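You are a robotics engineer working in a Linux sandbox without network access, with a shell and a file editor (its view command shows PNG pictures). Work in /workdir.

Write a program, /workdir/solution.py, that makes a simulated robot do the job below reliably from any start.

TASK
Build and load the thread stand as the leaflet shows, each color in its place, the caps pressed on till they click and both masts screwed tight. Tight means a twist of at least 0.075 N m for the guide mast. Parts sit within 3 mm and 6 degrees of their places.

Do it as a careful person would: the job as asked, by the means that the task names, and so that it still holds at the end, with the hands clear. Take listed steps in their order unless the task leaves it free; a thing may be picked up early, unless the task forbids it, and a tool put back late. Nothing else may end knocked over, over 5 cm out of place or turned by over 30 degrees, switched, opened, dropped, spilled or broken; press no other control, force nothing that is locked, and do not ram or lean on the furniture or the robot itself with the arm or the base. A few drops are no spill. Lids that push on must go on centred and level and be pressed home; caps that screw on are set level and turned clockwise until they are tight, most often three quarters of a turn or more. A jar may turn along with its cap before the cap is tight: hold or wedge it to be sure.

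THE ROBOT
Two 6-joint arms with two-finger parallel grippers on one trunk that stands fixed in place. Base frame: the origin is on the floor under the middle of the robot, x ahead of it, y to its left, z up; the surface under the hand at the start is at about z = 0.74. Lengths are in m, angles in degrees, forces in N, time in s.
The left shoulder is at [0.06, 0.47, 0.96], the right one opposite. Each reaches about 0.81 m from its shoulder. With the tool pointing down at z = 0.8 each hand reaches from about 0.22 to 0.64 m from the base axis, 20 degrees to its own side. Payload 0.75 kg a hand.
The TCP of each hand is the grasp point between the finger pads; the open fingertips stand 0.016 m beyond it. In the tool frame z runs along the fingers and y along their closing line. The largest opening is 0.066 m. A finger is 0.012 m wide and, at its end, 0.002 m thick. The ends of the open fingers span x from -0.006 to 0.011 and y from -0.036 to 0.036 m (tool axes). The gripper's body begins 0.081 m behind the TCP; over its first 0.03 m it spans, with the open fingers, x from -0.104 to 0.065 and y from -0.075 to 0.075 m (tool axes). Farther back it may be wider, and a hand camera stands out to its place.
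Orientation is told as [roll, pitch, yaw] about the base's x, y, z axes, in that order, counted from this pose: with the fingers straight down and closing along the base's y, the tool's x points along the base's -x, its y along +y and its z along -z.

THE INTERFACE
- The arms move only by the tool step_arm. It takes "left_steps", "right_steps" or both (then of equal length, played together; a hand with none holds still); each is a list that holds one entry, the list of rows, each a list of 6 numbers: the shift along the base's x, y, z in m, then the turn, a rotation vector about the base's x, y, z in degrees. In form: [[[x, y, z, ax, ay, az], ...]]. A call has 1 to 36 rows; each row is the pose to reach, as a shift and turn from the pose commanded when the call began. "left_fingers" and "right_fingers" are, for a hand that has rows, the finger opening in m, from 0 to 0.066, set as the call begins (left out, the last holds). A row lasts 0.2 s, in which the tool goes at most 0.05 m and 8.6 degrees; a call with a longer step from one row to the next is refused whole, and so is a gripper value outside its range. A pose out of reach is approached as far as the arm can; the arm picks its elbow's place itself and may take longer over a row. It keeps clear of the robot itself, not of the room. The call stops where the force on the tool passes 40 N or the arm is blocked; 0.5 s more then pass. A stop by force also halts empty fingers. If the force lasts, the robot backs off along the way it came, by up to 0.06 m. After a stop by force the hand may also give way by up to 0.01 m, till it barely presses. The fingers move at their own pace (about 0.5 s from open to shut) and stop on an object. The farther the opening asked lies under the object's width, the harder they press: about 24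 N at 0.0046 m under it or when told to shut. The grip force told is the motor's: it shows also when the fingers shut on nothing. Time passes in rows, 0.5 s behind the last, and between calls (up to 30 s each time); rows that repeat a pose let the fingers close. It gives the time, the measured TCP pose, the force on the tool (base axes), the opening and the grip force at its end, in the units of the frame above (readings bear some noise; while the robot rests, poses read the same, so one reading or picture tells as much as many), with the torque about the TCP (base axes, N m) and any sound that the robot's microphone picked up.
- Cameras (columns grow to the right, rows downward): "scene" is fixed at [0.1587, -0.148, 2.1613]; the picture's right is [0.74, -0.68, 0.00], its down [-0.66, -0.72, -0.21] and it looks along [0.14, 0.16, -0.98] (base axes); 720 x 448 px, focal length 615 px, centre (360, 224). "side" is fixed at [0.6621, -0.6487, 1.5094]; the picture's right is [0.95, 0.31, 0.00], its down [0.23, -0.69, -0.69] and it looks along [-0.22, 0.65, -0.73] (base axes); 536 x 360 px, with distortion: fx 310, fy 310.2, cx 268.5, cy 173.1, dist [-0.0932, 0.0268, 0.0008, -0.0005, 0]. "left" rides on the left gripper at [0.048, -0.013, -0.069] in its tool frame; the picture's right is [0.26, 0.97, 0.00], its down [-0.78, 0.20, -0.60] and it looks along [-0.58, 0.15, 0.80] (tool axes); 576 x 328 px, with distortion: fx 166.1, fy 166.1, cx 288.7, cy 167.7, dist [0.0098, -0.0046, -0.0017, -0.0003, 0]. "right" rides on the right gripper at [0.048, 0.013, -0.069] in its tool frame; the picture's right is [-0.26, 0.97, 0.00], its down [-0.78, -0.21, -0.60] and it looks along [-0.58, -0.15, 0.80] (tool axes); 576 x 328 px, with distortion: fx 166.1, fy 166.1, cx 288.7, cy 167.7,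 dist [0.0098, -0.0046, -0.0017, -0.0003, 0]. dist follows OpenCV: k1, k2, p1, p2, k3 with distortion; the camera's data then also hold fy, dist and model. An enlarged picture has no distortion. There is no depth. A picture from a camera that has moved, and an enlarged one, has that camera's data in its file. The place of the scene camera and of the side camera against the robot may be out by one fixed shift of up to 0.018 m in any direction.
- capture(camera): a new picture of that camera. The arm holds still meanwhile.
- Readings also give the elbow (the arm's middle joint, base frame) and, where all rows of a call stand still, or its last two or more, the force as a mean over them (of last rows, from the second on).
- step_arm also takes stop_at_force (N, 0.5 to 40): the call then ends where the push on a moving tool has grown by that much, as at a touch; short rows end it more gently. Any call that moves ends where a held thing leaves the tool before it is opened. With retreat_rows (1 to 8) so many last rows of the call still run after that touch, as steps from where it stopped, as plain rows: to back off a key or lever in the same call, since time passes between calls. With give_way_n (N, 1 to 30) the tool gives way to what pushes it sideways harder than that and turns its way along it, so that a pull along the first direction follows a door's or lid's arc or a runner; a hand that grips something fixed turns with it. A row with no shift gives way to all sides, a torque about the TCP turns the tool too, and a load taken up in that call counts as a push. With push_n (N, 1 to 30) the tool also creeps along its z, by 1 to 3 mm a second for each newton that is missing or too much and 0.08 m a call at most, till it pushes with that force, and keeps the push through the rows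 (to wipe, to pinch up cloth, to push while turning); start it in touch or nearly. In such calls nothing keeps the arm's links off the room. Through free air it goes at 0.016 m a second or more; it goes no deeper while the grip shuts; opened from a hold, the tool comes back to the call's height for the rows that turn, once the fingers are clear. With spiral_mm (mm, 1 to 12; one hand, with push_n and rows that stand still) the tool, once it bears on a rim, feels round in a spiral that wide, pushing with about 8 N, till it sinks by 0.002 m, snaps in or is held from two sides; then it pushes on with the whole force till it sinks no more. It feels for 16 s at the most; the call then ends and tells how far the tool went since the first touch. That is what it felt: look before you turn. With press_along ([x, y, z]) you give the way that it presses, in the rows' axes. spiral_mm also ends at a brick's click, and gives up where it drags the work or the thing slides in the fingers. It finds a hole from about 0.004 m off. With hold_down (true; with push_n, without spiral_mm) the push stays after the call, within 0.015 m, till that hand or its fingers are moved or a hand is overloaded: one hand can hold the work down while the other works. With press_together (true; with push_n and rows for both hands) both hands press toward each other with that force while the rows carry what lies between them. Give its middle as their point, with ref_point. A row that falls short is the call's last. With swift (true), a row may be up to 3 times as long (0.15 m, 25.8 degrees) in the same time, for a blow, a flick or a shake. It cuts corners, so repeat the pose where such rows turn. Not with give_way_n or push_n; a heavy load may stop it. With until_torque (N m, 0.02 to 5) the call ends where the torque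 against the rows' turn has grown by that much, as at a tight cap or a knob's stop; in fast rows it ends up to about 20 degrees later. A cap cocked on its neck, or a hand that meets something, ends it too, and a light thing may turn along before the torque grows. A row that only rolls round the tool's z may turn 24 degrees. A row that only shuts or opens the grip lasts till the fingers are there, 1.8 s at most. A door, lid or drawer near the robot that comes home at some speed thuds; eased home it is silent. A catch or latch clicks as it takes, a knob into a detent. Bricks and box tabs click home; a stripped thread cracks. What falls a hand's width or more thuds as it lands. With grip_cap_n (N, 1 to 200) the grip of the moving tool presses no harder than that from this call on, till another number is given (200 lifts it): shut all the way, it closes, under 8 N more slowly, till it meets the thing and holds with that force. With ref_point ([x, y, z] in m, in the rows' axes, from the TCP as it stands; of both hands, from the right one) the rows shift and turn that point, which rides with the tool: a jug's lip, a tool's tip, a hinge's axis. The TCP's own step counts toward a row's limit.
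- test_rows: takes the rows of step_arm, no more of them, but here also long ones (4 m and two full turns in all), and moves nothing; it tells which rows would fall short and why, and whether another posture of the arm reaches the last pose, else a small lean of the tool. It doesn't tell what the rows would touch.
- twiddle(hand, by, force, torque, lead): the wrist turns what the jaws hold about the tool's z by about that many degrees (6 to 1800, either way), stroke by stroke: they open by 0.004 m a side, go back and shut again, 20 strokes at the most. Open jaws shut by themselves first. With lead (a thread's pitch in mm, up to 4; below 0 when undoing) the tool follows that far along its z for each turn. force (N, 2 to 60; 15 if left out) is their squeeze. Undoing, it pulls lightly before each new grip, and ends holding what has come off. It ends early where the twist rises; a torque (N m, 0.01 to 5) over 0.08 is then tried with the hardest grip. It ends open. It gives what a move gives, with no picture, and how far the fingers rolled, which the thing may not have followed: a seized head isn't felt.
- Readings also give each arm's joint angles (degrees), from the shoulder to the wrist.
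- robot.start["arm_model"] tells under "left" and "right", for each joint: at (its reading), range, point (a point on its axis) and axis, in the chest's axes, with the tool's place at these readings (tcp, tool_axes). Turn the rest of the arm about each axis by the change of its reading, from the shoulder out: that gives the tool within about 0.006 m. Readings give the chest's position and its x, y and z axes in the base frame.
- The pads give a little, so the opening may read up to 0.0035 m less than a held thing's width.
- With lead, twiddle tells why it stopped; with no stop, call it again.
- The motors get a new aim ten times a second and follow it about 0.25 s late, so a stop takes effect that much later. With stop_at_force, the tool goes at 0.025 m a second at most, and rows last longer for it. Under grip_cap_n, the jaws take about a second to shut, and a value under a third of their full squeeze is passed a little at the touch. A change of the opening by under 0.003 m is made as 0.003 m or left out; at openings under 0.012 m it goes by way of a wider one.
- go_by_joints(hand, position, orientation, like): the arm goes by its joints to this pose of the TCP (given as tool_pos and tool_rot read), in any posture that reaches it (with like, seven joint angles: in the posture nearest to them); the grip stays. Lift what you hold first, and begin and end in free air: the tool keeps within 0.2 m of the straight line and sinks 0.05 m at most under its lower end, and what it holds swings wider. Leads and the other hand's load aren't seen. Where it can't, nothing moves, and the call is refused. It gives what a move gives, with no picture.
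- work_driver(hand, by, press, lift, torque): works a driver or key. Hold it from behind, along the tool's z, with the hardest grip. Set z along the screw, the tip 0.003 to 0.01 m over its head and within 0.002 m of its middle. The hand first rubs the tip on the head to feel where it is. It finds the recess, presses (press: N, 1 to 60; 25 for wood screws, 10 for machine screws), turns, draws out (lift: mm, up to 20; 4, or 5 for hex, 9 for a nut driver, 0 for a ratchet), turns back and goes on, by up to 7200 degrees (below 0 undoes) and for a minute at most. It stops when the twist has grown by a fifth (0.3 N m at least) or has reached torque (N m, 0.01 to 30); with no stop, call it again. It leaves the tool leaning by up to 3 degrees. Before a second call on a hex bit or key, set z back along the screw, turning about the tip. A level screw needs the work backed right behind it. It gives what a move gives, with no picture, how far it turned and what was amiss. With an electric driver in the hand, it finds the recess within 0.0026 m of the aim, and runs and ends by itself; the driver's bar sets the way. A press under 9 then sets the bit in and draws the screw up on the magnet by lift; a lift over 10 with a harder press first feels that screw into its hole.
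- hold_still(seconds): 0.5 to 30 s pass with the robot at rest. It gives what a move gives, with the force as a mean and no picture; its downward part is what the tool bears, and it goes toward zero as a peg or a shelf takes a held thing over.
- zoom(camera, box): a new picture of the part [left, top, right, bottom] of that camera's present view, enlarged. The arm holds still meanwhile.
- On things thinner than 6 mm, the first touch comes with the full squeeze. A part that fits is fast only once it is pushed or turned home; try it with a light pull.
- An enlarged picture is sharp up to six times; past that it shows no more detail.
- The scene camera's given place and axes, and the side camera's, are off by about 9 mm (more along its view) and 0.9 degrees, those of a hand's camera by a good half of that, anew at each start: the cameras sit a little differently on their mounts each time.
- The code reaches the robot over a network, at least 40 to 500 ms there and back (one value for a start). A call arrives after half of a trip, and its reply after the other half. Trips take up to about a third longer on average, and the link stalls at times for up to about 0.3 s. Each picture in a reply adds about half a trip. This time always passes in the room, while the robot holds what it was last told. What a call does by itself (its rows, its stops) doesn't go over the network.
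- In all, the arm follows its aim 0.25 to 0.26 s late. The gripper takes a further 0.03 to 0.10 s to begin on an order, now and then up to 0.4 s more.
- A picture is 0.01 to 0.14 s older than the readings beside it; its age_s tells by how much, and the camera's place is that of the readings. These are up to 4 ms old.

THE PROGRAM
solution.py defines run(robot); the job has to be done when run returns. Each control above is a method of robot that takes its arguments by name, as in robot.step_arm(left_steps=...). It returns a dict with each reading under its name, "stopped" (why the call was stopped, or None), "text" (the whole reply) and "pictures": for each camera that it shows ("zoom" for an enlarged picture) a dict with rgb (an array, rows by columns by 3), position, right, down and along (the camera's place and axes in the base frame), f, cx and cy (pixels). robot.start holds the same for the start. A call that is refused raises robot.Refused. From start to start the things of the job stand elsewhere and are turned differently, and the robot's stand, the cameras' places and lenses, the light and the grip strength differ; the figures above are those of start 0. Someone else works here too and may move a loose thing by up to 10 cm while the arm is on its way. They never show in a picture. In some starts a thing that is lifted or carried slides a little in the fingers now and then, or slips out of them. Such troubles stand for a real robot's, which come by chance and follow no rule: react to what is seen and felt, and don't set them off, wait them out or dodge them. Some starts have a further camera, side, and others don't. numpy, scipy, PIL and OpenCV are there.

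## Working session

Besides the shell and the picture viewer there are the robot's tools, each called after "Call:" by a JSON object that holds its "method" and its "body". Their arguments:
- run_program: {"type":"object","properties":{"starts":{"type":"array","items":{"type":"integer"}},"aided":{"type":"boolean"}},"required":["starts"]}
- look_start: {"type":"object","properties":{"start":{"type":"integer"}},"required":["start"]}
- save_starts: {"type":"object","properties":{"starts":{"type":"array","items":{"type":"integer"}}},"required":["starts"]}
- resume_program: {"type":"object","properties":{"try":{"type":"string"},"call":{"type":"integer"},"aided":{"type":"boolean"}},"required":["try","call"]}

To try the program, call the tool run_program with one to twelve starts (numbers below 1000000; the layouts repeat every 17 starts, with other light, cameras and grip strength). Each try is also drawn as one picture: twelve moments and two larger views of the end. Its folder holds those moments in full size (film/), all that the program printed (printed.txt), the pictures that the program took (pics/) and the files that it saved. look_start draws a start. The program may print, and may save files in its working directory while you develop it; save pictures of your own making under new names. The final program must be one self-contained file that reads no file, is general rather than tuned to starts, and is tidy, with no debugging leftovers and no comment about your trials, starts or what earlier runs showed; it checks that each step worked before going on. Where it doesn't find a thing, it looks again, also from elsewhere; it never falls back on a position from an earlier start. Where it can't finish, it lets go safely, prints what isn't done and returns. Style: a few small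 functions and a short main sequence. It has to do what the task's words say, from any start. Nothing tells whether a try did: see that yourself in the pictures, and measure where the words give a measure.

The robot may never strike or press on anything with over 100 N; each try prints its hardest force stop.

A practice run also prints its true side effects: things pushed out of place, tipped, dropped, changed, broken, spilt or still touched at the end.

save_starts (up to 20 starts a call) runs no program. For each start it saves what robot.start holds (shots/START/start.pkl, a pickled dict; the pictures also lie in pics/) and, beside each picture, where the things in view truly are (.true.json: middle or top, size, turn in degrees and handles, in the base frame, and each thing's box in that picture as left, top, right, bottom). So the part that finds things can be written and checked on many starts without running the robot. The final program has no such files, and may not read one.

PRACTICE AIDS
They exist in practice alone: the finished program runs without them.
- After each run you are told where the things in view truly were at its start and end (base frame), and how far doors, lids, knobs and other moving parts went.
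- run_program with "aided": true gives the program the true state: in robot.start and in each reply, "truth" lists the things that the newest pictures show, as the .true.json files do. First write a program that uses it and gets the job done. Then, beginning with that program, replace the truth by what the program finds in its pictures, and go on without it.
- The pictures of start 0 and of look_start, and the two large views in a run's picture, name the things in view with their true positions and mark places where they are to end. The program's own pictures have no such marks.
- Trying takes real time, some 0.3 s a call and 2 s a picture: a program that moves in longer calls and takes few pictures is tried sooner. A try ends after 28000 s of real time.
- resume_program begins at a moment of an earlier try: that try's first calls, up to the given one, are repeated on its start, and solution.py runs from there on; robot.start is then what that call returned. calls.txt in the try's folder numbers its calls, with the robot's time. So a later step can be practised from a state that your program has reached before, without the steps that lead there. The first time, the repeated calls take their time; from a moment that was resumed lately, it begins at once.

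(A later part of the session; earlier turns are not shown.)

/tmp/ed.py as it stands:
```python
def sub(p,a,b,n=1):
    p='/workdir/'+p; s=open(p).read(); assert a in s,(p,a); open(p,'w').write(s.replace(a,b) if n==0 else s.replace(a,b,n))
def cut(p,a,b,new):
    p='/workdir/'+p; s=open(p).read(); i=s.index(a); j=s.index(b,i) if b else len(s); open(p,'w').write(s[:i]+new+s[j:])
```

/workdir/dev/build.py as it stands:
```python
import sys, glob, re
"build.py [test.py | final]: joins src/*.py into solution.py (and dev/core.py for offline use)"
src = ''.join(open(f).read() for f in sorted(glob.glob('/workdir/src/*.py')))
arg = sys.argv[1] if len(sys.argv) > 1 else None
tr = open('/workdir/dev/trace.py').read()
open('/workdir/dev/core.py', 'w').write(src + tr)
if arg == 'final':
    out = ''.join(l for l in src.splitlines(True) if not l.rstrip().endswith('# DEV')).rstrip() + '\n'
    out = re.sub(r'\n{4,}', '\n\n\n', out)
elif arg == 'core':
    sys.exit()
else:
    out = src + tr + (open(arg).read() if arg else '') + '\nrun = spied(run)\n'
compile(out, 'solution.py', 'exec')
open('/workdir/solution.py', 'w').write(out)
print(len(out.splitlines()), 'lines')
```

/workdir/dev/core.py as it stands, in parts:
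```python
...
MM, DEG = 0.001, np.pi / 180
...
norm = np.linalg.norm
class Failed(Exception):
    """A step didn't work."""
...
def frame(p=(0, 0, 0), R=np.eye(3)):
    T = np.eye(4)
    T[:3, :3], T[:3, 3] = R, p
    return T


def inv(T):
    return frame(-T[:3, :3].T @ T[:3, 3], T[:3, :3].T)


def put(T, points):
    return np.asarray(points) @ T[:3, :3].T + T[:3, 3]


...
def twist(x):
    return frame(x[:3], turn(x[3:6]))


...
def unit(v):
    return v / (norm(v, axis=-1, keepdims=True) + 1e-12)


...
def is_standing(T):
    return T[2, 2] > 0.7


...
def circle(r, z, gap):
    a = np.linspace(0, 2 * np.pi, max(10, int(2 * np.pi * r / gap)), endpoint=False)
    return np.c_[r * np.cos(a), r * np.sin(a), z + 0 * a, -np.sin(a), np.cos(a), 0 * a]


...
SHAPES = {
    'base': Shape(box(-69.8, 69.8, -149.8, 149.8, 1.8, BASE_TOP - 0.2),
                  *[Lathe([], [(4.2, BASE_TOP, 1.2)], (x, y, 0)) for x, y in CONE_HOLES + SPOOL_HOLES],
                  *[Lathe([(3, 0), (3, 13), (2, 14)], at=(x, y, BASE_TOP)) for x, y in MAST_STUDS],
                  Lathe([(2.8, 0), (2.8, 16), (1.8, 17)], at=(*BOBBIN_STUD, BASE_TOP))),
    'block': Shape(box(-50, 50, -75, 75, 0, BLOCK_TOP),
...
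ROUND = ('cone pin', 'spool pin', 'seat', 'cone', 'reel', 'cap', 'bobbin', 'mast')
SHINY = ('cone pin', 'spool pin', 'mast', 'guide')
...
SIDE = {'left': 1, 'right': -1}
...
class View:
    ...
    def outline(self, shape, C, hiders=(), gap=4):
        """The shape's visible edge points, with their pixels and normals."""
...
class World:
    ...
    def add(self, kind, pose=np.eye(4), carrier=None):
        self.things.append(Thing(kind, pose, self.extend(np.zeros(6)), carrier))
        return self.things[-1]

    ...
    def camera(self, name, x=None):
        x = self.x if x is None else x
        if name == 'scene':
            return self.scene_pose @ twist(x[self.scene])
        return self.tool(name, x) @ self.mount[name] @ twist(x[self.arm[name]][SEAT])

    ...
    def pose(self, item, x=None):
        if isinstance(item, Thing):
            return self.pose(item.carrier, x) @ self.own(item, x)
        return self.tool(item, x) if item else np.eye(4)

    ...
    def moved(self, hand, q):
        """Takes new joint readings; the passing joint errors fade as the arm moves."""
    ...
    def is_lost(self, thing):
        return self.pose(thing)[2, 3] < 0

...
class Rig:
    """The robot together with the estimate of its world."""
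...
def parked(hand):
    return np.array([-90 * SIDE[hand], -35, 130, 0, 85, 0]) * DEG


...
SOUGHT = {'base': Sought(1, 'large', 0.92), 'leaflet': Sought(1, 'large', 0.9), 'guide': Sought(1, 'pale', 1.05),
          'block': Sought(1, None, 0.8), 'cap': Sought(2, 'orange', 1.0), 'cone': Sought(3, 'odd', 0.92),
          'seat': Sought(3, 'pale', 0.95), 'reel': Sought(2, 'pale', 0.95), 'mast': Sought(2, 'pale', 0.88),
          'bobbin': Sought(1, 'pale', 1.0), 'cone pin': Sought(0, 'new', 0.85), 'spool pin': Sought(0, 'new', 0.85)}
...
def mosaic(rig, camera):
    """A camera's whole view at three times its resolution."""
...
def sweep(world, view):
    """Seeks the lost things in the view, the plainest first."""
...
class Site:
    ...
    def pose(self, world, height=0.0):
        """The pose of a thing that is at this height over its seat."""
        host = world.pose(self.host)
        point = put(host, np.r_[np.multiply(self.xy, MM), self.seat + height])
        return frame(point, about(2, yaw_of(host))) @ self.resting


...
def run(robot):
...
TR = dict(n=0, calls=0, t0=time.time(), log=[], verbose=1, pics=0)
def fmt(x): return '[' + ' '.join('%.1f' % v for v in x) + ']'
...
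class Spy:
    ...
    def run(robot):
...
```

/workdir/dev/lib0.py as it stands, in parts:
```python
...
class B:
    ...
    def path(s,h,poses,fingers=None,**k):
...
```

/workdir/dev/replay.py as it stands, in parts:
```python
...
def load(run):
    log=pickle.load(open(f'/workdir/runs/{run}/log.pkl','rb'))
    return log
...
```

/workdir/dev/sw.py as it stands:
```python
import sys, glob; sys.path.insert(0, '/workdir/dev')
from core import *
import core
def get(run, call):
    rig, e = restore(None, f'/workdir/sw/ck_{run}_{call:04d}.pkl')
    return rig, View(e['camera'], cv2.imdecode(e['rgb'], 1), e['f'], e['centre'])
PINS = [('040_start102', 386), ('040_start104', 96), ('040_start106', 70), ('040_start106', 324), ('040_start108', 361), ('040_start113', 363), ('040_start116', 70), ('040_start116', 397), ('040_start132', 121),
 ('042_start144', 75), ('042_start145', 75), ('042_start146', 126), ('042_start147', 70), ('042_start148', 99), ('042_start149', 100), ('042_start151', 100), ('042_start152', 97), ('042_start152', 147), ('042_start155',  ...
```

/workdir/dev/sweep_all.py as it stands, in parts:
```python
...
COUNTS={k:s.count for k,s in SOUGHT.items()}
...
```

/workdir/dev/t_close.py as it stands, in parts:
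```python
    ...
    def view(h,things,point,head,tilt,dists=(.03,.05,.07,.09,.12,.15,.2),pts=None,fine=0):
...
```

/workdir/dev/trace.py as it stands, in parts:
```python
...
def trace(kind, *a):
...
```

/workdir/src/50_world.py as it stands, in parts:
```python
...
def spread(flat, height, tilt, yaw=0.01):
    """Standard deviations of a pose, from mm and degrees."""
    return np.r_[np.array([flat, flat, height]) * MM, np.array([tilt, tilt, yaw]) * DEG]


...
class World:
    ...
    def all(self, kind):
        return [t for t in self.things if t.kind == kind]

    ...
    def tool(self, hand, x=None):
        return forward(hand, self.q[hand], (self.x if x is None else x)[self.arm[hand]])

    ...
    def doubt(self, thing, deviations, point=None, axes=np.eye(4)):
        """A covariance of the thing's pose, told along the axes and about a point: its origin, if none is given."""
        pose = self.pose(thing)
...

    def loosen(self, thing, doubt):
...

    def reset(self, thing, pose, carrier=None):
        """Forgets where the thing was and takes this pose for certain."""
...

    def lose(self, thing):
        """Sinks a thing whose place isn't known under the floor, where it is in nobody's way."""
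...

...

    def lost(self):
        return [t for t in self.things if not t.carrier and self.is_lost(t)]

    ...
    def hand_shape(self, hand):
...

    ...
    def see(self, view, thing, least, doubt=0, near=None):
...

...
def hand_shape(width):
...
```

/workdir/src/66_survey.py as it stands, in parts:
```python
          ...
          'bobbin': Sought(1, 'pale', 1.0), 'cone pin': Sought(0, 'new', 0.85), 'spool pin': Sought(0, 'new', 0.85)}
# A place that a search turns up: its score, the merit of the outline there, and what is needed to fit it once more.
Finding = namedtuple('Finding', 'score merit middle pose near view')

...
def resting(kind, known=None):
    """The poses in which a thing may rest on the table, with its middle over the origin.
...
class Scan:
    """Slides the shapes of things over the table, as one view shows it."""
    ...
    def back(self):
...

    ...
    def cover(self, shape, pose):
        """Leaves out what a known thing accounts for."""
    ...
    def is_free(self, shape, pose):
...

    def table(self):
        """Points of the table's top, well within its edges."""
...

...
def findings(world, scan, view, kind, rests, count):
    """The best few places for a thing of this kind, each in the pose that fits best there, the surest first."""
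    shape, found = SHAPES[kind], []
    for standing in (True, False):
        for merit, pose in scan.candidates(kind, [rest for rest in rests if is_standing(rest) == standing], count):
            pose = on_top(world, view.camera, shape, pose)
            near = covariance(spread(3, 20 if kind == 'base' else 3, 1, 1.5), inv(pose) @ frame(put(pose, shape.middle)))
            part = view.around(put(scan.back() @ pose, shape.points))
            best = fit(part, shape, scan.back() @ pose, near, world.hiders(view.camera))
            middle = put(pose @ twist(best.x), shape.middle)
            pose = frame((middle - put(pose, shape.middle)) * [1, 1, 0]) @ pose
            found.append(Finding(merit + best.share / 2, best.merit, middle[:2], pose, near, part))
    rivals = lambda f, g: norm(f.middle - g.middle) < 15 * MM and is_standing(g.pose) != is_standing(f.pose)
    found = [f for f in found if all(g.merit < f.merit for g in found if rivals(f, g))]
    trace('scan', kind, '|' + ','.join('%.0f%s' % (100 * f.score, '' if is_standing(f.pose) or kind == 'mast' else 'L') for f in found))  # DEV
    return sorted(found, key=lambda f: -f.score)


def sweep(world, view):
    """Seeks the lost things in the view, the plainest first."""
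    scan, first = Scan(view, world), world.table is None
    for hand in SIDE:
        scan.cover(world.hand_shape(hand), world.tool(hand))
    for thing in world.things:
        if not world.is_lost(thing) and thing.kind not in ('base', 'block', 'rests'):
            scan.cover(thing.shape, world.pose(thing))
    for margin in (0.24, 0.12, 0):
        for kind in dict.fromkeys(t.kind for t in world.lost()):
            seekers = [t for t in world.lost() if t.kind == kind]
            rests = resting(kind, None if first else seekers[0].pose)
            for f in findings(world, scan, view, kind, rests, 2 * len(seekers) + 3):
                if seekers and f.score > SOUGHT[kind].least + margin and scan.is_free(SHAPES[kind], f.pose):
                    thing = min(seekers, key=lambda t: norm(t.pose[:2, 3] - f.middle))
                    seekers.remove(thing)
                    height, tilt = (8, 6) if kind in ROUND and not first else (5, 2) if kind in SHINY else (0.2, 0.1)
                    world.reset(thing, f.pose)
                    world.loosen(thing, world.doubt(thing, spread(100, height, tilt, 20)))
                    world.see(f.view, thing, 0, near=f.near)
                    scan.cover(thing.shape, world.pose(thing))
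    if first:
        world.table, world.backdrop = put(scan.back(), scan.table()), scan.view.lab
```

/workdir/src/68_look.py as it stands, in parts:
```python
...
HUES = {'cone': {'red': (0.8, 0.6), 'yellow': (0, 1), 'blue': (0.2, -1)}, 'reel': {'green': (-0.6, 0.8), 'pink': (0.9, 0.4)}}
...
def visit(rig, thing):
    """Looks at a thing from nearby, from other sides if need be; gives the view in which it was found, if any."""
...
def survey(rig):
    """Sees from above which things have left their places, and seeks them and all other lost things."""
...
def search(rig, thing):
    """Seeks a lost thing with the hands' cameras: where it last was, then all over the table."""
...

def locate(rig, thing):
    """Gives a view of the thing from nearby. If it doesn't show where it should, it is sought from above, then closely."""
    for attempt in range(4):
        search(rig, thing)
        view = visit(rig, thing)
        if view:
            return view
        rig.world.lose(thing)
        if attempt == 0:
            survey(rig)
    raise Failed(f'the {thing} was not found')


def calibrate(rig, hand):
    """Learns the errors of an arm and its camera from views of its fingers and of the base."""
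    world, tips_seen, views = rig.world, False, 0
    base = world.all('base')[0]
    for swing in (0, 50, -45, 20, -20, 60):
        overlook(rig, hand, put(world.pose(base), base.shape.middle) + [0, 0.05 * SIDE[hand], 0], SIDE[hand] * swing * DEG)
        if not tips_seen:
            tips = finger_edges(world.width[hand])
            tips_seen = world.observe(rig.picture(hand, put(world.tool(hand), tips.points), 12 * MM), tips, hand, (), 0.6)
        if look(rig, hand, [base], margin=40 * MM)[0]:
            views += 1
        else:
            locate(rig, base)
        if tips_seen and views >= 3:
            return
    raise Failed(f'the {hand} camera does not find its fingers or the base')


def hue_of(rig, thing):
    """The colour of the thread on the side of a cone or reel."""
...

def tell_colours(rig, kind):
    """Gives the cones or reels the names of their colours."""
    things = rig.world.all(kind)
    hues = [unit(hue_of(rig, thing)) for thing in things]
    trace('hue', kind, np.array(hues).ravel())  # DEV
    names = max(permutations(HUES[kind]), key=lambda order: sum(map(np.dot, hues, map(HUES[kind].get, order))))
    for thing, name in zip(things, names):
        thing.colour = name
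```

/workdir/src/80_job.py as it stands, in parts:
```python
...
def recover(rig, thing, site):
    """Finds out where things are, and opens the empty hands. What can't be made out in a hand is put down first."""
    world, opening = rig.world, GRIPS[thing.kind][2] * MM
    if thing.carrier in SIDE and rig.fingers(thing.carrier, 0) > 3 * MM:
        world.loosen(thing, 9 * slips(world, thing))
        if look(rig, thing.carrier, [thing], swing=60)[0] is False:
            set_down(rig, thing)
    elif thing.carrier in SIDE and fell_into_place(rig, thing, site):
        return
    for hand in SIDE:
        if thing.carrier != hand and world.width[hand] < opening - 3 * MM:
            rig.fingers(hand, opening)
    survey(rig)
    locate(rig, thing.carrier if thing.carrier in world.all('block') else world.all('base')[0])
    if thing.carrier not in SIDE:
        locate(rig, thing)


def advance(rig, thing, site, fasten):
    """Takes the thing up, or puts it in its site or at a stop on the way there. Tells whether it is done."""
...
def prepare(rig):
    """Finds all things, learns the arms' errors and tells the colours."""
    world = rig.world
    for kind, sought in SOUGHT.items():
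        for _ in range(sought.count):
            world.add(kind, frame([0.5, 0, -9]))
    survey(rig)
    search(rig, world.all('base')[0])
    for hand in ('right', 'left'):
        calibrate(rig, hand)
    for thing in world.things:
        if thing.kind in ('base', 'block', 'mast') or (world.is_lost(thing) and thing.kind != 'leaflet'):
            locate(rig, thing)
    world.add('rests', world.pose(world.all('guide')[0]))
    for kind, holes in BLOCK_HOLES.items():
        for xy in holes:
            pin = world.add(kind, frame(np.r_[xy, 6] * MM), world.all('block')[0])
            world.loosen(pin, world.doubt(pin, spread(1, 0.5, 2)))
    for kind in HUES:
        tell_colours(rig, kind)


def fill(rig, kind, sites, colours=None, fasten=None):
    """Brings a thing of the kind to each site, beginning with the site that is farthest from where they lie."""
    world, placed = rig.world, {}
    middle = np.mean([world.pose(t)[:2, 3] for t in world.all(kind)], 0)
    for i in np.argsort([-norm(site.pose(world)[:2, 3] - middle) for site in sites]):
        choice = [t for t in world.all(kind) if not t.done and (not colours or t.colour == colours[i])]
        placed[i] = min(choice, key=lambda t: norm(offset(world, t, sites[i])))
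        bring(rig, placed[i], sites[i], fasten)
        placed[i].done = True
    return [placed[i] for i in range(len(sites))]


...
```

```bash
cd /workdir; python - <<'E'
import glob,re,numpy as np
A={'cone':[], 'reel':[]}
for f in glob.glob('/workdir/runs/0[34]*_start*/trace.txt'):
    for l in open(f):
        m=re.search(r'hue (cone|reel) \[(.*)\]',l)
        if m:
            v=np.array([float(x) for x in m[2].split()]).reshape(-1,2)
            if len(v)==(3 if m[1]=='cone' else 2): A[m[1]].append(np.sort(np.degrees(np.arctan2(v[:,1],v[:,0]))))
for k,a in A.items():
    a=np.array(a); print(k,len(a)); print(np.percentile(a,[0,2,50,98,100],axis=0).round())
E
cat runs/043_start165/pics/004_zoom.json | head -c 700; echo; head -3 runs/043_start165/calls.txt; cat dev/trace.py | head -70
```

```text
cone 59
[[-84.  31.  75.]
 [-83.  33.  78.]
 [-72.  40.  84.]
 [-35.  44.  92.]
 [-17.  44.  93.]]
reel 59
[[  7. 108.]
 [ 13. 114.]
 [ 28. 123.]
 [ 39. 138.]
 [ 41. 138.]]
{"position": [0.2866, 0.1293, 1.8182], "right": [-0.5933, -0.805, 0.0], "down": [-0.7849, 0.5785, -0.2222], "along": [0.1788, -0.1318, -0.975], "f": 1320.1, "cx": 1068.1, "cy": 664.6, "age_s": 0.084}
1 3.5 s step_arm
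2 7.0 s step_arm
3 7.1 s zoom

# ---- dev only
import pickle, time, os, sys, traceback
np.set_printoptions(linewidth=220, suppress=True, precision=2)
TR = dict(n=0, calls=0, t0=time.time(), log=[], verbose=1, pics=0)
def fmt(x): return '[' + ' '.join('%.1f' % v for v in x) + ']'
def trace(kind, *a):
    if kind == 'see':
        view, shape, C, x, hiders, share, surprise, item, moved = a
        TR['n'] += 1
        name = getattr(item, 'kind', 'finger').replace(' ', '_')
        uv0 = view.outline(shape, C, hiders, 9)[1]; uv = view.outline(shape, C @ twist(x), hiders, 6)[1]
        print('   see %d #%d %s %s n%d sh %.2f sur %.1f d%s r%s%s' % (TR['n'], TR['calls'], view.camera[0], name, len(uv), share, surprise, fmt(x[:3] / MM), fmt(x[3:] / DEG), ' MOVED %.0f' % moved if moved > 4 else ''))
        if TR.get('draw', 1):
            im = view.rgb.copy()
            for u, col in ((uv0, (255, 0, 0)), (uv, (0, 255, 0))):
                for p in u: cv2.circle(im, tuple(int(c) for c in p * 16), 11, col, -1, cv2.LINE_AA, 4)
            cv2.putText(im, '%d %s %s %.2f' % (TR['n'], view.camera, name, share), (4, 16), 0, .55, (0, 255, 255), 1, cv2.LINE_AA)
            cv2.imwrite(TR.get('dir', '') + 'see_%04d.jpg' % TR['n'], im[..., ::-1], [cv2.IMWRITE_JPEG_QUALITY, 88])
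    elif kind == 'rethink':
        thing, move, f0, f1 = a; x = untwist(move @ twist(f1.x)); TR['rethink'] = (x, f0, f1)
        if f1.merit > 1.02 * f0.merit: print('   rethink %s d%s r%s sh %.2f -> %.2f merit x%.2f' % (thing, fmt(x[:3] / MM), fmt(x[3:] / DEG), f0.share, f1.share, f1.merit / max(f0.merit, 1e-3)))
    elif kind == 'drive':
        hand, slack, err, r = a
        if TR['verbose'] > 1 or r['stopped']:
            print('   drive #%d %s t%.0f slack %s err %s F %s w %.1f %s' % (TR['calls'], hand[0], r['clock'], np.round(slack / DEG, 2), np.round(err / DEG, 2), fmt(r[hand + '_ft_force']), r[hand + '_width'] / MM, r['stopped'] or ''))
    elif kind == 'settle':
        if TR['verbose'] > 1: print('   settle', a[0][0], np.round(a[1], 2), np.round(a[2], 2))
    else:
        print('#%d' % TR['calls'], kind, *a)
class Spy:
    "records every call; pictures are kept as png bytes"
    def __init__(s, robot):
        s.robot, s.start, s.Refused = robot, robot.start, robot.Refused
        TR['log'].append(('start', {}, s.pack(robot.start)))
    def pack(s, r):
        r = dict(r)
        r['pictures'] = {k: {**p, 'rgb': cv2.imencode('.jpg', p['rgb'], [cv2.IMWRITE_JPEG_QUALITY, 97, cv2.IMWRITE_JPEG_SAMPLING_FACTOR, cv2.IMWRITE_JPEG_SAMPLING_FACTOR_444])[1]} for k, p in r.get('pictures', {}).items()}
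        return r
    def __getattr__(s, name):
        def f(**k):
            if time.time() - TR['t0'] > 6500: raise TimeoutError('dev limit')
            r = getattr(s.robot, name)(**k); TR['calls'] += 1
            TR['log'].append((name, k, s.pack(r)))
            extra = [l for l in r.get('text', '').splitlines() if not l.startswith(('clock', 'left', 'right', 'chest')) and name != 'zoom']
            if extra: print('#%d TEXT' % TR['calls'], extra)
            if 'truth' in r: TR['truth'] = r['truth']
            return r
        return f
def unpack(r):
    r = dict(r); r['pictures'] = {k: {**p, 'rgb': cv2.imdecode(p['rgb'], 1)} for k, p in r['pictures'].items()}; return r
def spied(main):
    def run(robot):
        out = sys.stdout; sys.stdout = open('trace.txt', 'w', buffering=1)
        try: main(Spy(robot))
        except Exception as e: traceback.print_exc(file=sys.stdout); out.write('EXC %r\n' % e)
        finally:
            sys.stdout = out
            for l in open('trace.txt'):
                if l[0] not in ' #T' or l.startswith('Trying'): print(l[:110].rstrip())
            pickle.dump(TR['log'], open('log.pkl', 'wb')); print('real time %.0f s, cpu %.0f s, calls %d' % (time.time() - TR['t0'], time.process_time(), TR['calls']))
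    return run
def checkpoint(rig, name, **extra):
    w = rig.world; ix = lambda c: w.things.index(c) if isinstance(c, Thing) else c
    things = [dict(t.__dict__, shape=None, home=None, carrier=ix(t.carrier)) for t in w.things]
    pickle.dump(dict(world={**w.__dict__, 'things': things}, slack=rig.slack, lens=rig.lens, reading={k: v for k, v in rig.reading.items() if k != 'pictures'}, extra=extra), open('ck_%s.pkl' % name, 'wb'))
    print('CK', name, 'call', TR['calls'])
def restore(robot, path):
    d = pickle.load(open(path, 'rb')); rig = Rig.__new__(Rig); w = World.__new__(World); w.__dict__.update(d['world'])
    ts = [Thing(t['kind'], None, None, None) for t in w.things]
```

```bash
cd /workdir; python dev/build.py core; cat > dev/first_pics.py <<'E'
"first sweep from the pictures of a clean run (needs shots/START/start.pkl)"
import sys, json, glob, os; sys.path.insert(0, '/workdir/dev')
from core import *
import core
core.TR['draw'] = 0
def rig_of(run):
    d = '/workdir/runs/' + run; start = pickle.load(open('/workdir/shots/%s/start.pkl' % run.split('start')[1], 'rb'))
    z = sorted(glob.glob(d + '/pics/*_zoom.png'), key=lambda f: int(os.path.basename(f).split('_')[0]))
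    class R:
        def __init__(s): s.start, s.i = start, 0
        def zoom(s, **k):
            f = z[s.i]; s.i += 1
            return {'pictures': {'zoom': {**json.load(open(f[:-3] + 'json')), 'rgb': cv2.imread(f)[..., ::-1].copy()}}}
    rig = Rig(R())
    for h in SIDE: rig.world.moved(h, parked(h))
    return rig, mosaic(rig, 'scene')
if __name__ == '__main__':
    rig, v = rig_of(sys.argv[1]); w = rig.world
    [w.add(k, frame([.5, 0, -9])) for k, s in SOUGHT.items() for _ in range(s.count)]; sweep(w, v)
    im = v.rgb.copy()
    for t in w.things:
        print(t, fmt(w.pose(t)[:3, 3] / MM))
        if not w.is_lost(t):
            for p in v.outline(t.shape, inv(w.camera('scene')) @ w.pose(t), (), 5)[1]: cv2.circle(im, tuple(int(c) for c in p * 16), 16, (0, 255, 0), -1, cv2.LINE_AA, 4)
    cv2.imwrite('/tmp/m.png', cv2.resize(im[..., ::-1], None, fx=.6, fy=.6, interpolation=cv2.INTER_AREA))
E
python dev/first_pics.py 043_start165
```

```text
#0 scan base |119,77,72,72,73
   see 1 #0 s base n362 sh 0.66 sur 2.0 d[0.6 0.2 13.7] r[0.5 -1.7 -0.8]
#0 scan leaflet |126,100,95,96,97
   see 2 #0 s leaflet n228 sh 0.81 sur 2.7 d[3.7 -0.9 -8.9] r[-0.5 -2.0 -0.4]
#0 scan guide |133,101,92,94,82
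   see 3 #0 s guide n221 sh 0.78 sur 0.9 d[-0.2 0.1 3.5] r[0.3 -0.1 -0.5]
#0 scan block |99,72,61,63,54
#0 scan cap |132,123,103,87,73,83,74
   see 4 #0 s cap n75 sh 0.88 sur 0.4 d[-0.1 0.5 1.1] r[0.1 0.3 -0.0]
#0 scan cone |141,141,114,95,94,93,87,88,85
   see 5 #0 s cone n107 sh 0.84 sur 3.3 d[-1.8 -0.0 5.7] r[0.0 3.0 0.0]
   see 6 #0 s cone n127 sh 0.14 sur 0.7 d[0.3 -0.1 0.5] r[0.2 0.6 0.0]
#0 scan seat |138,137,134,102,99,93,81,67,62
   see 7 #0 s seat n87 sh 0.91 sur 0.9 d[-0.6 -0.3 2.5] r[-0.1 0.7 0.0]
   see 8 #0 s seat n92 sh 0.89 sur 1.3 d[0.7 -0.9 4.7] r[0.2 0.6 0.0]
   see 9 #0 s seat n85 sh 0.88 sur 1.2 d[1.3 -1.5 1.2] r[0.1 0.9 0.0]
#0 scan reel |131,103,123,87,64,63,66
   see 10 #0 s reel n91 sh 0.81 sur 1.2 d[-0.3 -0.4 3.9] r[-0.4 0.7 -0.0]
   see 11 #0 s reel n100 sh 0.79 sur 1.1 d[1.3 0.1 2.9] r[-0.1 0.5 0.0]
#0 scan mast |111,116,76,70,73,70,76
   see 12 #0 s mast n122 sh 0.71 sur 0.7 d[2.0 -0.4 -0.4] r[0.1 0.3 0.0]
#0 scan bobbin |140,119,111,84,82
   see 13 #0 s bobbin n59 sh 0.82 sur 0.5 d[-0.1 0.5 1.6] r[0.3 0.1 -0.0]
#0 scan block |98,52,71,56,52
   see 14 #0 s block n155 sh 0.75 sur 1.5 d[-0.0 0.2 3.4] r[-0.0 -0.1 -2.0]
#0 scan cap |123,76,84,84,51
   see 15 #0 s cap n71 sh 0.75 sur 0.6 d[-0.1 0.4 -0.8] r[0.2 -0.5 0.0]
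#0 scan cone |122,128,69,59,55
   see 16 #0 s cone n105 sh 0.84 sur 0.7 d[-0.4 0.1 2.0] r[-0.1 0.6 -0.0]
#0 scan mast |111,70,75,73,76
   see 17 #0 s mast n123 sh 0.57 sur 1.0 d[2.6 1.4 -0.4] r[1.1 0.0 0.0]
base [465.6 5.3 738.2]
leaflet [741.3 -138.5 739.9]
guide [592.7 -23.3 755.5]
block [468.6 -275.6 740.0]
cap [352.4 -235.4 740.0]
cap [489.7 -463.5 740.0]
cone [325.7 155.1 740.0]
cone [313.8 -36.4 740.0]
cone [342.7 -39.6 740.0]
seat [602.9 305.7 740.0]
seat [300.8 377.9 740.0]
seat [612.6 405.9 740.0]
reel [293.5 282.1 740.0]
reel [682.9 138.7 740.0]
mast [668.3 -324.5 754.4]
mast [317.7 -502.5 754.0]
bobbin [328.4 -310.6 740.0]
```

View /tmp/m.png

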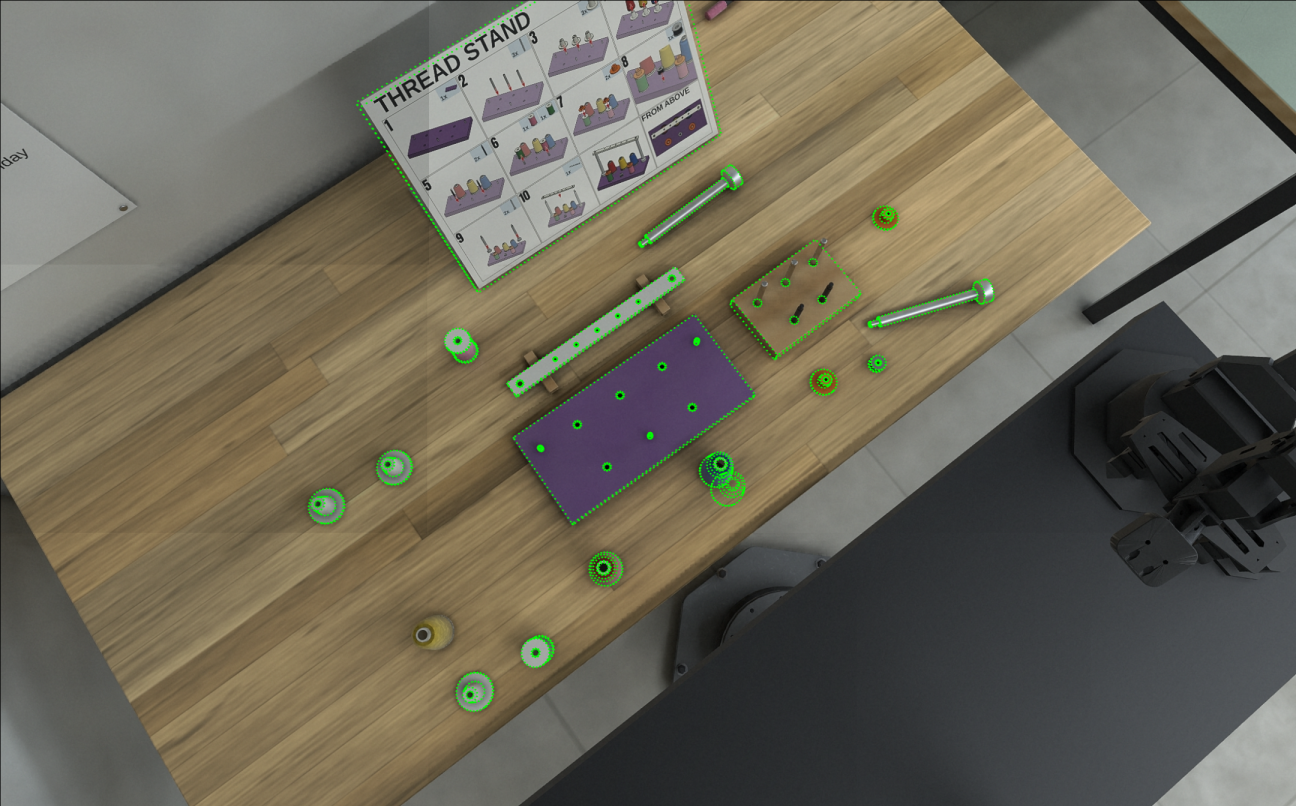

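```bash
cd /workdir; python - <<'E'
exec(open('/tmp/ed.py').read())
sub('src/66_survey.py',"""# A place that a search turns up: its score, the merit of the outline there, and what is needed to fit it once more.
""","""# A place that a search turns up: its score, the merit of the outline there, its middle in the camera's frame, and
# what is needed to fit it once more.
""")
sub('src/66_survey.py',"""            middle = put(pose @ twist(best.x), shape.middle)
            pose = frame((middle - put(pose, shape.middle)) * [1, 1, 0]) @ pose
            found.append(Finding(merit + best.share / 2, best.merit, middle[:2], pose, near, part))
    rivals = lambda f, g: norm(f.middle - g.middle) < 15 * MM and""","""            middle = put(scan.back() @ pose @ twist(best.x), shape.middle)
            found.append(Finding(merit + best.share / 2, best.merit, middle, pose, near, part))
    rivals = lambda f, g: unit(f.middle) @ unit(g.middle) > np.cos(15 * MM / norm(f.middle)) and \\
       """)
cut('src/66_survey.py','def sweep(',None,'''def claim(world, scan, kind, finding):
    """Puts the nearest lost thing of the kind at the finding, unless a known thing accounts for that."""
    shape, first = SHAPES[kind], world.table is None
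    shift = put(inv(scan.back()), finding.middle) - put(finding.pose, shape.middle)
    pose = frame(shift * [1, 1, 0]) @ finding.pose
    if world.lost(kind) and scan.is_free(shape, pose):
        thing = min(world.lost(kind), key=lambda t: norm((t.pose - pose)[:2, 3]))
        height, tilt = (8, 6) if kind in ROUND and not first else (5, 2) if kind in SHINY else (0.2, 0.1)
        world.reset(thing, pose)
        world.loosen(thing, world.doubt(thing, spread(100, height, tilt, 20)))
        world.see(finding.view, thing, 0, near=finding.near)
        scan.cover(shape, world.pose(thing))


def sweep(world, view):
    """Seeks the lost things in the view, the plainest first."""
    scan, first = Scan(view, world), world.table is None
    for hand in SIDE:
        scan.cover(world.hand_shape(hand), world.tool(hand))
    for thing in world.things:
        if not world.is_lost(thing) and thing.kind not in ('base', 'block', 'rests'):
            scan.cover(thing.shape, world.pose(thing))
    for margin, (kind, sought) in product((0.24, 0.12, 0), SOUGHT.items()):
        lost = world.lost(kind)
        if lost:
            for finding in findings(world, scan, view, kind, resting(kind, None if first else lost[0].pose), 2 * len(lost) + 3):
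                if finding.score > sought.least + margin:
                    claim(world, scan, kind, finding)
    if first:
        world.table, world.backdrop = put(scan.back(), scan.table()), scan.view.lab
''')
sub('src/50_world.py',"""    def lost(self):
        return [t for t in self.things if not t.carrier and self.is_lost(t)]""","""    def lost(self, kind):
        return [t for t in self.all(kind) if not t.carrier and self.is_lost(t)]""")
E
grep -n "\.lost(" src/*.py dev/*.py | grep -v "core.py\|final_"; grep -n -A4 "rivals = " src/66_survey.py
```

```text
src/66_survey.py:181:    if world.lost(kind) and scan.is_free(shape, pose):
src/66_survey.py:182:        thing = min(world.lost(kind), key=lambda t: norm((t.pose - pose)[:2, 3]))
src/66_survey.py:199:        lost = world.lost(kind)
dev/sw_all.py:12:    lost = [t for t in w.lost() if t.kind != 'leaflet']
dev/sweep_all.py:21:            [w.add(k,frame([.5,0,-9])) for k,c in COUNTS.items() for _ in range(c)]; sweep(w,v); lost=w.lost()
169:    rivals = lambda f, g: unit(f.middle) @ unit(g.middle) > np.cos(15 * MM / norm(f.middle)) and \
170-        is_standing(g.pose) != is_standing(f.pose)
171-    found = [f for f in found if all(g.merit < f.merit for g in found if rivals(f, g))]
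172-    trace('scan', kind, '|' + ','.join('%.0f%s' % (100 * f.score, '' if is_standing(f.pose) or kind == 'mast' else 'L') for f in found))  # DEV
173-    return sorted(found, key=lambda f: -f.score)
```

```bash
cd /workdir; python - <<'E'
exec(open('/tmp/ed.py').read())
sub('src/66_survey.py',"""    rivals = lambda f, g: unit(f.middle) @ unit(g.middle) > np.cos(15 * MM / norm(f.middle)) and \\
        is_standing(g.pose) != is_standing(f.pose)
""","""    level = world.camera(view.camera)[:2, :3]
    rivals = lambda f, g: norm(level @ (f.middle - g.middle)) < 15 * MM and is_standing(f.pose) != is_standing(g.pose)
""")
sub('src/66_survey.py',"""            for finding in findings(world, scan, view, kind, resting(kind, None if first else lost[0].pose), 2 * len(lost) + 3):
""","""            rests = resting(kind, None if first else lost[0].pose)
            for finding in findings(world, scan, view, kind, rests, 2 * len(lost) + 3):
""")
cut('src/68_look.py','def locate(','def calibrate','''def is_double(world, thing):
    """Whether another thing of its kind is taken to be in the same place."""
    return any(t is not thing and norm((world.pose(t) - world.pose(thing))[:3, 3]) < 12 * MM for t in world.all(thing.kind))


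def locate(rig, thing):
    """Gives a view of the thing from nearby. If it doesn't show where it should, it is sought from above, then closely."""
    for attempt in range(4):
        search(rig, thing)
        view = visit(rig, thing)
        if view and not is_double(rig.world, thing):
            return view
        rig.world.lose(thing)
        if attempt == 0:
            survey(rig)
    raise Failed(f'the {thing} was not found')


''')
cut('src/68_look.py','def tell_colours(',None,'''def tell_colours(rig, kind):
    """Looks at the loose cones or reels; those that were taken for one another change places in the estimate."""
    things = [t for t in rig.world.all(kind) if not t.carrier]
    hues = [unit(hue_of(rig, thing)) for thing in things]
    trace('hue', kind, np.array(hues).ravel())  # DEV
    owners = max(permutations(things), key=lambda order: sum(hue @ HUES[kind][t.colour] for hue, t in zip(hues, order)))
    for owner, place in zip(owners, [(t.pose, t.at) for t in things]):
        owner.pose, owner.at = place
''')
sub('src/80_job.py',"""        for _ in range(sought.count):
            world.add(kind, frame([0.5, 0, -9]))
""","""        for colour in HUES.get(kind, [None] * sought.count):
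            world.add(kind, frame([0.5, 0, -9])).colour = colour
""")
sub('src/80_job.py',"""    if thing.carrier not in SIDE:
        locate(rig, thing)
""","""    if thing.carrier not in SIDE:
        locate(rig, thing)
    if thing.colour and not thing.carrier:
        tell_colours(rig, thing.kind)
""")
sub('src/80_job.py',"""    world, placed = rig.world, {}
""","""    world, placed = rig.world, {}
    if colours:
        tell_colours(rig, kind)
""")
sub('dev/sw_all.py',"[t for t in w.lost() if t.kind != 'leaflet']","[t for t in w.things if w.is_lost(t) and not t.carrier and t.kind != 'leaflet']")
sub('dev/sweep_all.py',"lost=w.lost()","lost=[t for t in w.things if w.is_lost(t)]")
E
python dev/build.py core; python dev/first_pics.py 043_start165 | grep cone; ls dev/sw_truth | tr '\n' ' '
```

```text
#0 scan cone |141,141,114,95,94,93,87,88,85
   see 5 #0 s cone n107 sh 0.84 sur 3.3 d[-1.8 -0.0 5.7] r[0.0 3.0 0.0]
   see 6 #0 s cone n125 sh 0.85 sur 1.5 d[-0.9 0.7 4.8] r[-0.1 1.0 -0.0]
#0 scan cone |122,73,59,57,54
   see 16 #0 s cone n120 sh 0.71 sur 1.6 d[0.2 1.3 -4.0] r[1.4 -0.1 -0.0]
cone [326.9 153.5 740.0]
cone [344.1 -41.3 740.0]
cone [391.7 376.2 740.0]
011_start17.pkl 011_start18.pkl 011_start19.pkl 011_start20.pkl 011_start21.pkl 011_start22.pkl 011_start23.pkl 011_start24.pkl 011_start25.pkl 012_start26.pkl 012_start27.pkl 012_start28.pkl 012_start29.pkl 012_start30.pkl 012_start31.pkl 012_start32.pkl 012_start33.pkl 029_start34.pkl 029_start35.pkl 029_start39.pkl 029_start41.pkl 033_start45.pkl 033_start47.pkl 033_start48.pkl 033_start50.pkl 033_start51.pkl 033_start55.pkl 033_start56.pkl 033_start60.pkl 
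```

```bash
cd /workdir; R=$(ls dev/sw_truth | sed 's/.pkl//'); A=$(echo $R | cut -d' ' -f1-15); B=$(echo $R | cut -d' ' -f16-); (python dev/sweep_all.py $A > /tmp/a.log 2>&1 &  python dev/sweep_all.py $B > /tmp/b.log 2>&1; wait); cut -c1-200 /tmp/a.log /tmp/b.log; python dev/sw_all.py pins | cut -c1-150
```

```text
011_start17 lost [] bad [] 21s 433 base 126/90 leaf 128/116 guid 142/109 bloc 114/72 cap 137/96 cone 118/93 seat 125/86 reel 117/73 mast 106/79 bobb 136/103
011_start18 lost [] bad [] 26s 462 base 131/82 leaf 143/107 guid 141/101 bloc 100/67 cap 130/93 cone 123/90 seat 124/90 reel 128/49 mast 101/83 bobb 127/74
011_start19 lost [] bad [] 25s 481 base 121/79 leaf 130/102 guid 132/99 bloc 91/61 cap 127/96 cone 108/96 seat 129/87 reel 140/99 mast 96/67 bobb 135/110
011_start20 lost [] bad [] 16s 477 base 122/83 leaf 121/103 guid 133/95 bloc 112/79 cap 128/98 cone 112/107 seat 135/103 reel 132/109 mast 120/91 bobb 144/119
011_start21 lost [] bad [] 18s 460 base 132/82 leaf 141/110 guid 142/109 bloc 112/81 cap 137/98 cone 123/101 seat 134/100 reel 130/76 mast 112/83 bobb 139/93
011_start22 lost [] bad [] 19s 445 base 123/90 leaf 121/104 guid 137/104 bloc 109/79 cap 135/94 cone 129/100 seat 135/95 reel 122/87 mast 111/84 bobb 130/89
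011_start23 lost [] bad [] 24s 426 base 123/82 leaf 112/96 guid 140/109 bloc 109/82 cap 129/100 cone 129/100 seat 135/92 reel 118/79 mast 106/89 bobb 143/97
011_start24 lost [] bad [] 17s 485 base 121/84 leaf 122/106 guid 141/106 bloc 112/83 cap 123/101 cone 129/102 seat 136/102 reel 119/63 mast 101/93 bobb 126/96
011_start25 lost [] bad [] 18s 432 base 131/86 leaf 131/113 guid 141/107 bloc 110/78 cap 129/100 cone 116/88 seat 125/84 reel 122/55 mast 113/81 bobb 138/83
012_start26 lost [] bad [] 20s 373 base 126/77 leaf 133/103 guid 137/110 bloc 114/79 cap 128/103 cone 126/95 seat 123/94 reel 130/69 mast 107/86 bobb 140/80
012_start27 lost [] bad [] 18s 495 base 116/80 leaf 121/101 guid 132/103 bloc 101/67 cap 124/104 cone 117/103 seat 135/104 reel 125/89 mast 103/81 bobb 128/98
012_start28 lost [] bad [] 18s 486 base 130/82 leaf 128/107 guid 137/102 bloc 111/73 cap 137/95 cone 116/92 seat 127/87 reel 115/76 mast 108/82 bobb 138/100
012_start29 lost [] bad [] 18s 483 base 125/83 leaf 124/107 guid 133/99 bloc 117/73 cap 138/95 cone 112/91 seat 121/92 reel 117/90 mast 108/71 bobb 149/100
012_start30 lost [] bad [] 17s 397 base 126/81 leaf 116/101 guid 133/103 bloc 99/71 cap 124/96 cone 129/106 seat 137/100 reel 128/70 mast 113/73 bobb 135/74
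012_start31 lost [] bad [] 19s 434 base 131/74 leaf 128/101 guid 143/108 bloc 102/75 cap 131/94 cone 108/96 seat 137/94 reel 124/102 mast 109/106 bobb 127/118
012_start32 lost [] bad [] 22s 453 base 122/73 leaf 125/104 guid 137/109 bloc 106/73 cap 137/92 cone 124/91 seat 130/89 reel 127/67 mast 112/88 bobb 137/92
012_start33 lost [] bad [] 21s 426 base 118/80 leaf 121/99 guid 144/108 bloc 101/74 cap 125/97 cone 118/102 seat 135/93 reel 127/63 mast 112/100 bobb 134/82
029_start34 lost [] bad [] 19s 458 base 128/81 leaf 117/98 guid 131/100 bloc 92/66 cap 122/98 cone 117/102 seat 128/94 reel 134/60 mast 115/82 bobb 131/77
029_start35 lost [] bad [] 22s 451 base 129/81 leaf 131/106 guid 143/108 bloc 101/70 cap 133/93 cone 119/99 seat 123/93 reel 132/60 mast 105/78 bobb 138/83
029_start39 lost [] bad [] 19s 452 base 121/83 leaf 123/102 guid 144/110 bloc 105/75 cap 130/97 cone 127/98 seat 136/91 reel 120/91 mast 113/111 bobb 126/83
029_start41 lost [] bad [] 19s 502 base 122/84 leaf 129/104 guid 132/103 bloc 107/76 cap 134/104 cone 127/99 seat 135/100 reel 122/67 mast 96/79 bobb 141/96
033_start45 lost [] bad ['cone'] 16s 438 base 130/83 leaf 122/104 guid 142/111 bloc 125/84 cap 134/104 cone 122/97 seat 131/97 reel 117/76 mast 118/95 bobb 144/90
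033_start47 lost [] bad [] 21s 418 base 124/78 leaf 123/101 guid 133/104 bloc 101/72 cap 126/94 cone 132/99 seat 139/93 reel 129/75 mast 107/71 bobb 139/97
033_start48 lost [] bad [] 27s 383 base 113/82 leaf 146/107 guid 133/110 bloc 103/91 cap 130/98 cone 124/98 seat 135/94 reel 130/82 mast 99/92 bobb 142/100
033_start50 lost [] bad [] 18s 422 base 123/79 leaf 120/100 guid 136/103 bloc 95/80 cap 125/90 cone 116/97 seat 137/99 reel 126/97 mast 117/102 bobb 125/116
033_start51 lost [] bad [] 22s 465 base 116/81 leaf 128/110 guid 142/110 bloc 94/64 cap 126/88 cone 114/95 seat 126/83 reel 116/90 mast 104/74 bobb 138/105
033_start55 lost [] bad [] 20s 450 base 126/79 leaf 122/101 guid 136/104 bloc 103/73 cap 126/97 cone 125/97 seat 134/89 reel 122/58 mast 107/75 bobb 131/96
033_start56 lost [] bad [] 18s 500 base 125/82 leaf 123/102 guid 141/105 bloc 110/78 cap 132/96 cone 129/97 seat 136/93 reel 120/79 mast 105/81 bobb 136/98
033_start60 lost [] bad [] 20s 396 base 118/77 leaf 133/106 guid 141/108 bloc 98/72 cap 124/89 cone 119/95 seat 127/92 reel 127/63 mast 107/105 bobb 130/83
102 386 scene ['spool pin |116,55,54,87L,71L,91L,56L'] [('spool pin', '[450.9 -52.5 796.3]', 'up 1.00')]
104 96 scene ['cone pin |84,77,61,72,86L,81L,74L,59L,61L'] [('cone pin', '[579.8 -86.7 744.0]', 'up 0.00')]
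106 70 scene ['cone pin |67,55,55,58,53,120L,59L,58L,50L,57L'] [('cone pin', '[374.0 -57.3 745.7]', 'up -0.02')]
106 324 scene ['spool pin |61,62,64,102L,74L,59L,74L,61L'] [('spool pin', '[484.6 -165.1 744.2]', 'up 0.01')]
108 361 scene ['spool pin |61,61,60,66,114L,55L,57L,54L'] [('spool pin', '[432.6 -73.9 766.4]', 'up 0.03')]
113 363 scene ['spool pin |69,60,65,59,55,115L,87L,69L,74L,73L'] [('spool pin', '[439.5 -202.9 767.1]', 'up -0.01')]
116 70 scene ['cone pin |74,68,61,73,73,104L,91L,82L,91L,81L'] [('cone pin', '[561.3 -218.5 765.1]', 'up 0.00')]
116 397 scene ['spool pin |109,73,73,62,62,80L,90L,74L,75L,64L'] [('spool pin', '[491.6 -175.7 798.4]', 'up 1.00')]
132 121 scene ['cone pin |71,70,70,63,62,114L,65L,61L,60L,61L'] [('cone pin', '[556.0 -272.0 745.6]', 'up 0.01')]
144 75 scene ['cone pin |112,66,22,54L,50L,50L'] [('cone pin', '[511.7 -298.8 805.6]', 'up 1.00')]
145 75 scene ['cone pin |72,73,61,35,45,102L,47L,73L,47L,42L'] [('cone pin', '[575.6 -90.1 740.4]', 'up -0.02')]
146 126 scene ['cone pin |106,67,61,63,61,80L,73L,71L,56L'] [('cone pin', '[501.4 -174.6 806.3]', 'up 1.00')]
147 70 scene ['cone pin |68,55,51,47,49,96L,80L,68L,61L,74L'] [('cone pin', '[556.9 -21.2 741.1]', 'up -0.03')]
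148 99 scene ['cone pin |63,60,52,119L,59L,53L'] [('cone pin', '[568.8 -152.1 740.9]', 'up -0.01')]
149 100 scene ['cone pin |74,58,45,125L,75L,47L'] [('cone pin', '[559.8 -237.2 742.0]', 'up 0.03')]
151 100 scene ['cone pin |62,63,60,101L,55L,51L'] [('cone pin', '[559.6 -95.4 748.6]', 'up 0.01')]
152 97 scene ['cone pin |67,61,62,58,104L,77L,76L,51L,75L'] [('cone pin', '[551.5 -367.4 769.2]', 'up 0.03')]
152 147 scene [] []
155 79 scene ['cone pin |56,59,52,56,55,91L,89L,81L,54L'] [('cone pin', '[499.2 -203.4 769.5]', 'up 0.02')]
```

```bash
cd /workdir; python - <<'E' 2>&1 | tail -12
import sys; sys.path.insert(0,'dev')
from sweep_all import *
rig,v=first('033_start45'); w=rig.world
with contextlib.redirect_stdout(io.StringIO()):
    [w.add(k,frame([.5,0,-9])) for k,c in COUNTS.items() for _ in range(c)]; sweep(w,v)
print([fmt(w.pose(t)[:3,3]/MM) for t in w.all('cone')])
print([fmt(p[:3,3]/MM) for k,p,c in pickle.load(open('dev/sw_truth/033_start45.pkl','rb')) if k=='cone'])
E
cat > /tmp/probe.py <<'E'
import numpy as np
def show(tag, r):
    print(tag, r['clock'], np.round(r['right_tool_pos'], 4), np.round(r['right_tool_rot'], 1), r['right_width'], r['right_ft_force'], r.get('stopped'), r.get('heard'))
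    for t in r.get('truth', []):
        if 'guide' in str(t): print('   ', t)
def run(robot):
    show('start', robot.start)
    show('right', robot.capture(camera='right'))
    show('scene', robot.capture(camera='scene'))
    show('shut', robot.step_arm(right_steps=[[[0.0] * 6] * 3], right_fingers=0.0))
    show('right', robot.capture(camera='right'))
    show('scene', robot.capture(camera='scene'))
E
cp /tmp/probe.py solution.py
```

```text
['[499.6 295.1 740.0]', '[406.2 362.1 740.0]', '[436.2 182.5 740.0]']
['[421.1 204.9 740.0]', '[399.7 363.2 740.0]', '[492.9 296.1 740.0]']
```

Call:
{"method": "resume_program", "body": {"try": "043_start166", "call": 917, "aided": true}}

```text
start 166: the program crashed; ended at 1813 s after 1 calls; force stops 0; side effects: none; picture: runs/045_start166/film.png
truly, at the start (base frame, m): thread stand base middle [0.519, -0.019, 0.759], turned -91.0 degrees; cone pin middle [0.446, -0.289, 0.791], turned -99.0 degrees; cone seat middle [0.378, 0.105, 0.756], turned -80.0 degrees; thread cone middle [0.537, 0.362, 0.775], turned 11.0 degrees; cone pin middle [0.438, -0.338, 0.791], turned -99.0 degrees; cone seat middle [0.376, 0.35, 0.756], turned -9.0 degrees; thread cone middle [0.358, 0.268, 0.775], turned 167.0 degrees; cone pin middle [0.43, -0.388, 0.791], turned -99.0 degrees; cone seat middle [0.439, 0.219, 0.756], turned 163.0 degrees; thread cone middle [0.363, -0.017, 0.775], turned 65.0 degrees; spool pin middle [0.393, -0.306, 0.784], turned -99.0 degrees; thread reel middle [0.681, 0.153, 0.765], turned 76.0 degrees; spool pin middle [0.385, -0.355, 0.784], turned -99.0 degrees; thread reel middle [0.599, 0.224, 0.765], turned 152.0 degrees; wound bobbin middle [0.398, -0.489, 0.746], turned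 124.0 degrees; thread guide middle [0.647, -0.118, 0.756], turned -86.0 degrees
truly, at the end (base frame, m): thread stand base middle [0.516, -0.019, 0.759], turned -91.0 degrees; cone pin middle [0.552, 0.05, 0.793], turned -60.0 degrees; cone seat middle [0.55, -0.089, 0.778], turned -95.0 degrees; thread cone middle [0.552, 0.049, 0.801], turned 9.0 degrees; cone pin middle [0.551, -0.019, 0.793], turned -16.0 degrees; cone seat middle [0.552, 0.05, 0.778], turned -9.0 degrees; thread cone middle [0.552, -0.02, 0.801], turned -160.0 degrees; cone pin middle [0.55, -0.089, 0.793], turned -110.0 degrees; cone seat middle [0.551, -0.02, 0.778], turned -134.0 degrees; thread cone middle [0.551, -0.09, 0.801], turned 50.0 degrees; spool pin middle [0.482, 0.052, 0.786], turned -17.0 degrees; thread reel middle [0.483, 0.051, 0.787], turned 88.0 degrees; spool pin middle [0.48, -0.088, 0.786], turned -75.0 degrees; thread reel middle [0.48, -0.089, 0.787], turned 161.0 degrees; wound bobbin middle [0.481, -0.018, 0.768], turned 155.0 degrees; thread guide middle [0.646, -0.118, 0.756], turned -85.0 degrees
start 1812.3 [ 0.6576 -0.2451  0.7725] [-20.    2.8  98.4] 0.036 [-3.1, -1.2, 3.3] None None
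    {'name': 'thread guide', 'centre': [0.646, -0.118, 0.756], 'size': [0.284, 0.022, 0.009], 'yaw': -85.0, 'tilt': 0, 'foot_top_z': [0.752, 0.761]}
Traceback (most recent call last):
  File "solution.py", line 8, in run
    show('right', robot.capture(camera='right'))
    ~~~~^^^^^^^^^^^^^^^^^^^^^^^^^^^^^^^^^^^^^^^^
  File "solution.py", line 3, in show
    print(tag, r['clock'], np.round(r['right_tool_pos'], 4), np.round(r['right_tool_rot'], 1), r['right_width'], r['right_ft_force'], r.get('stopped'), r.get('heard'))
               ~^^^^^^^^^
KeyError: 'clock'
```

```bash
cd /workdir; cat > solution.py <<'E'
import numpy as np
def show(tag, r):
    if 'clock' in r: print(tag, r['clock'], np.round(r['right_tool_pos'], 4), np.round(r['right_tool_rot'], 1), r['right_width'], r['right_ft_force'], r.get('stopped'), r.get('heard'))
    for t in r.get('truth', []):
        if 'guide' in str(t): print('   ', t['centre'], t['yaw'], t['tilt'], t['foot_top_z'])
def run(robot):
    show('start', robot.start)
    show('right', robot.zoom(camera='right', box=[144, 82, 432, 246]))
    for w in (0.030, 0.026, 0.022, 0.018, 0.0):
        show('shut', robot.step_arm(right_steps=[[[0.0] * 6] * 2], right_fingers=w))
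        show('right', robot.zoom(camera='right', box=[144, 82, 432, 246]))
E
```

```text
(no output)
```

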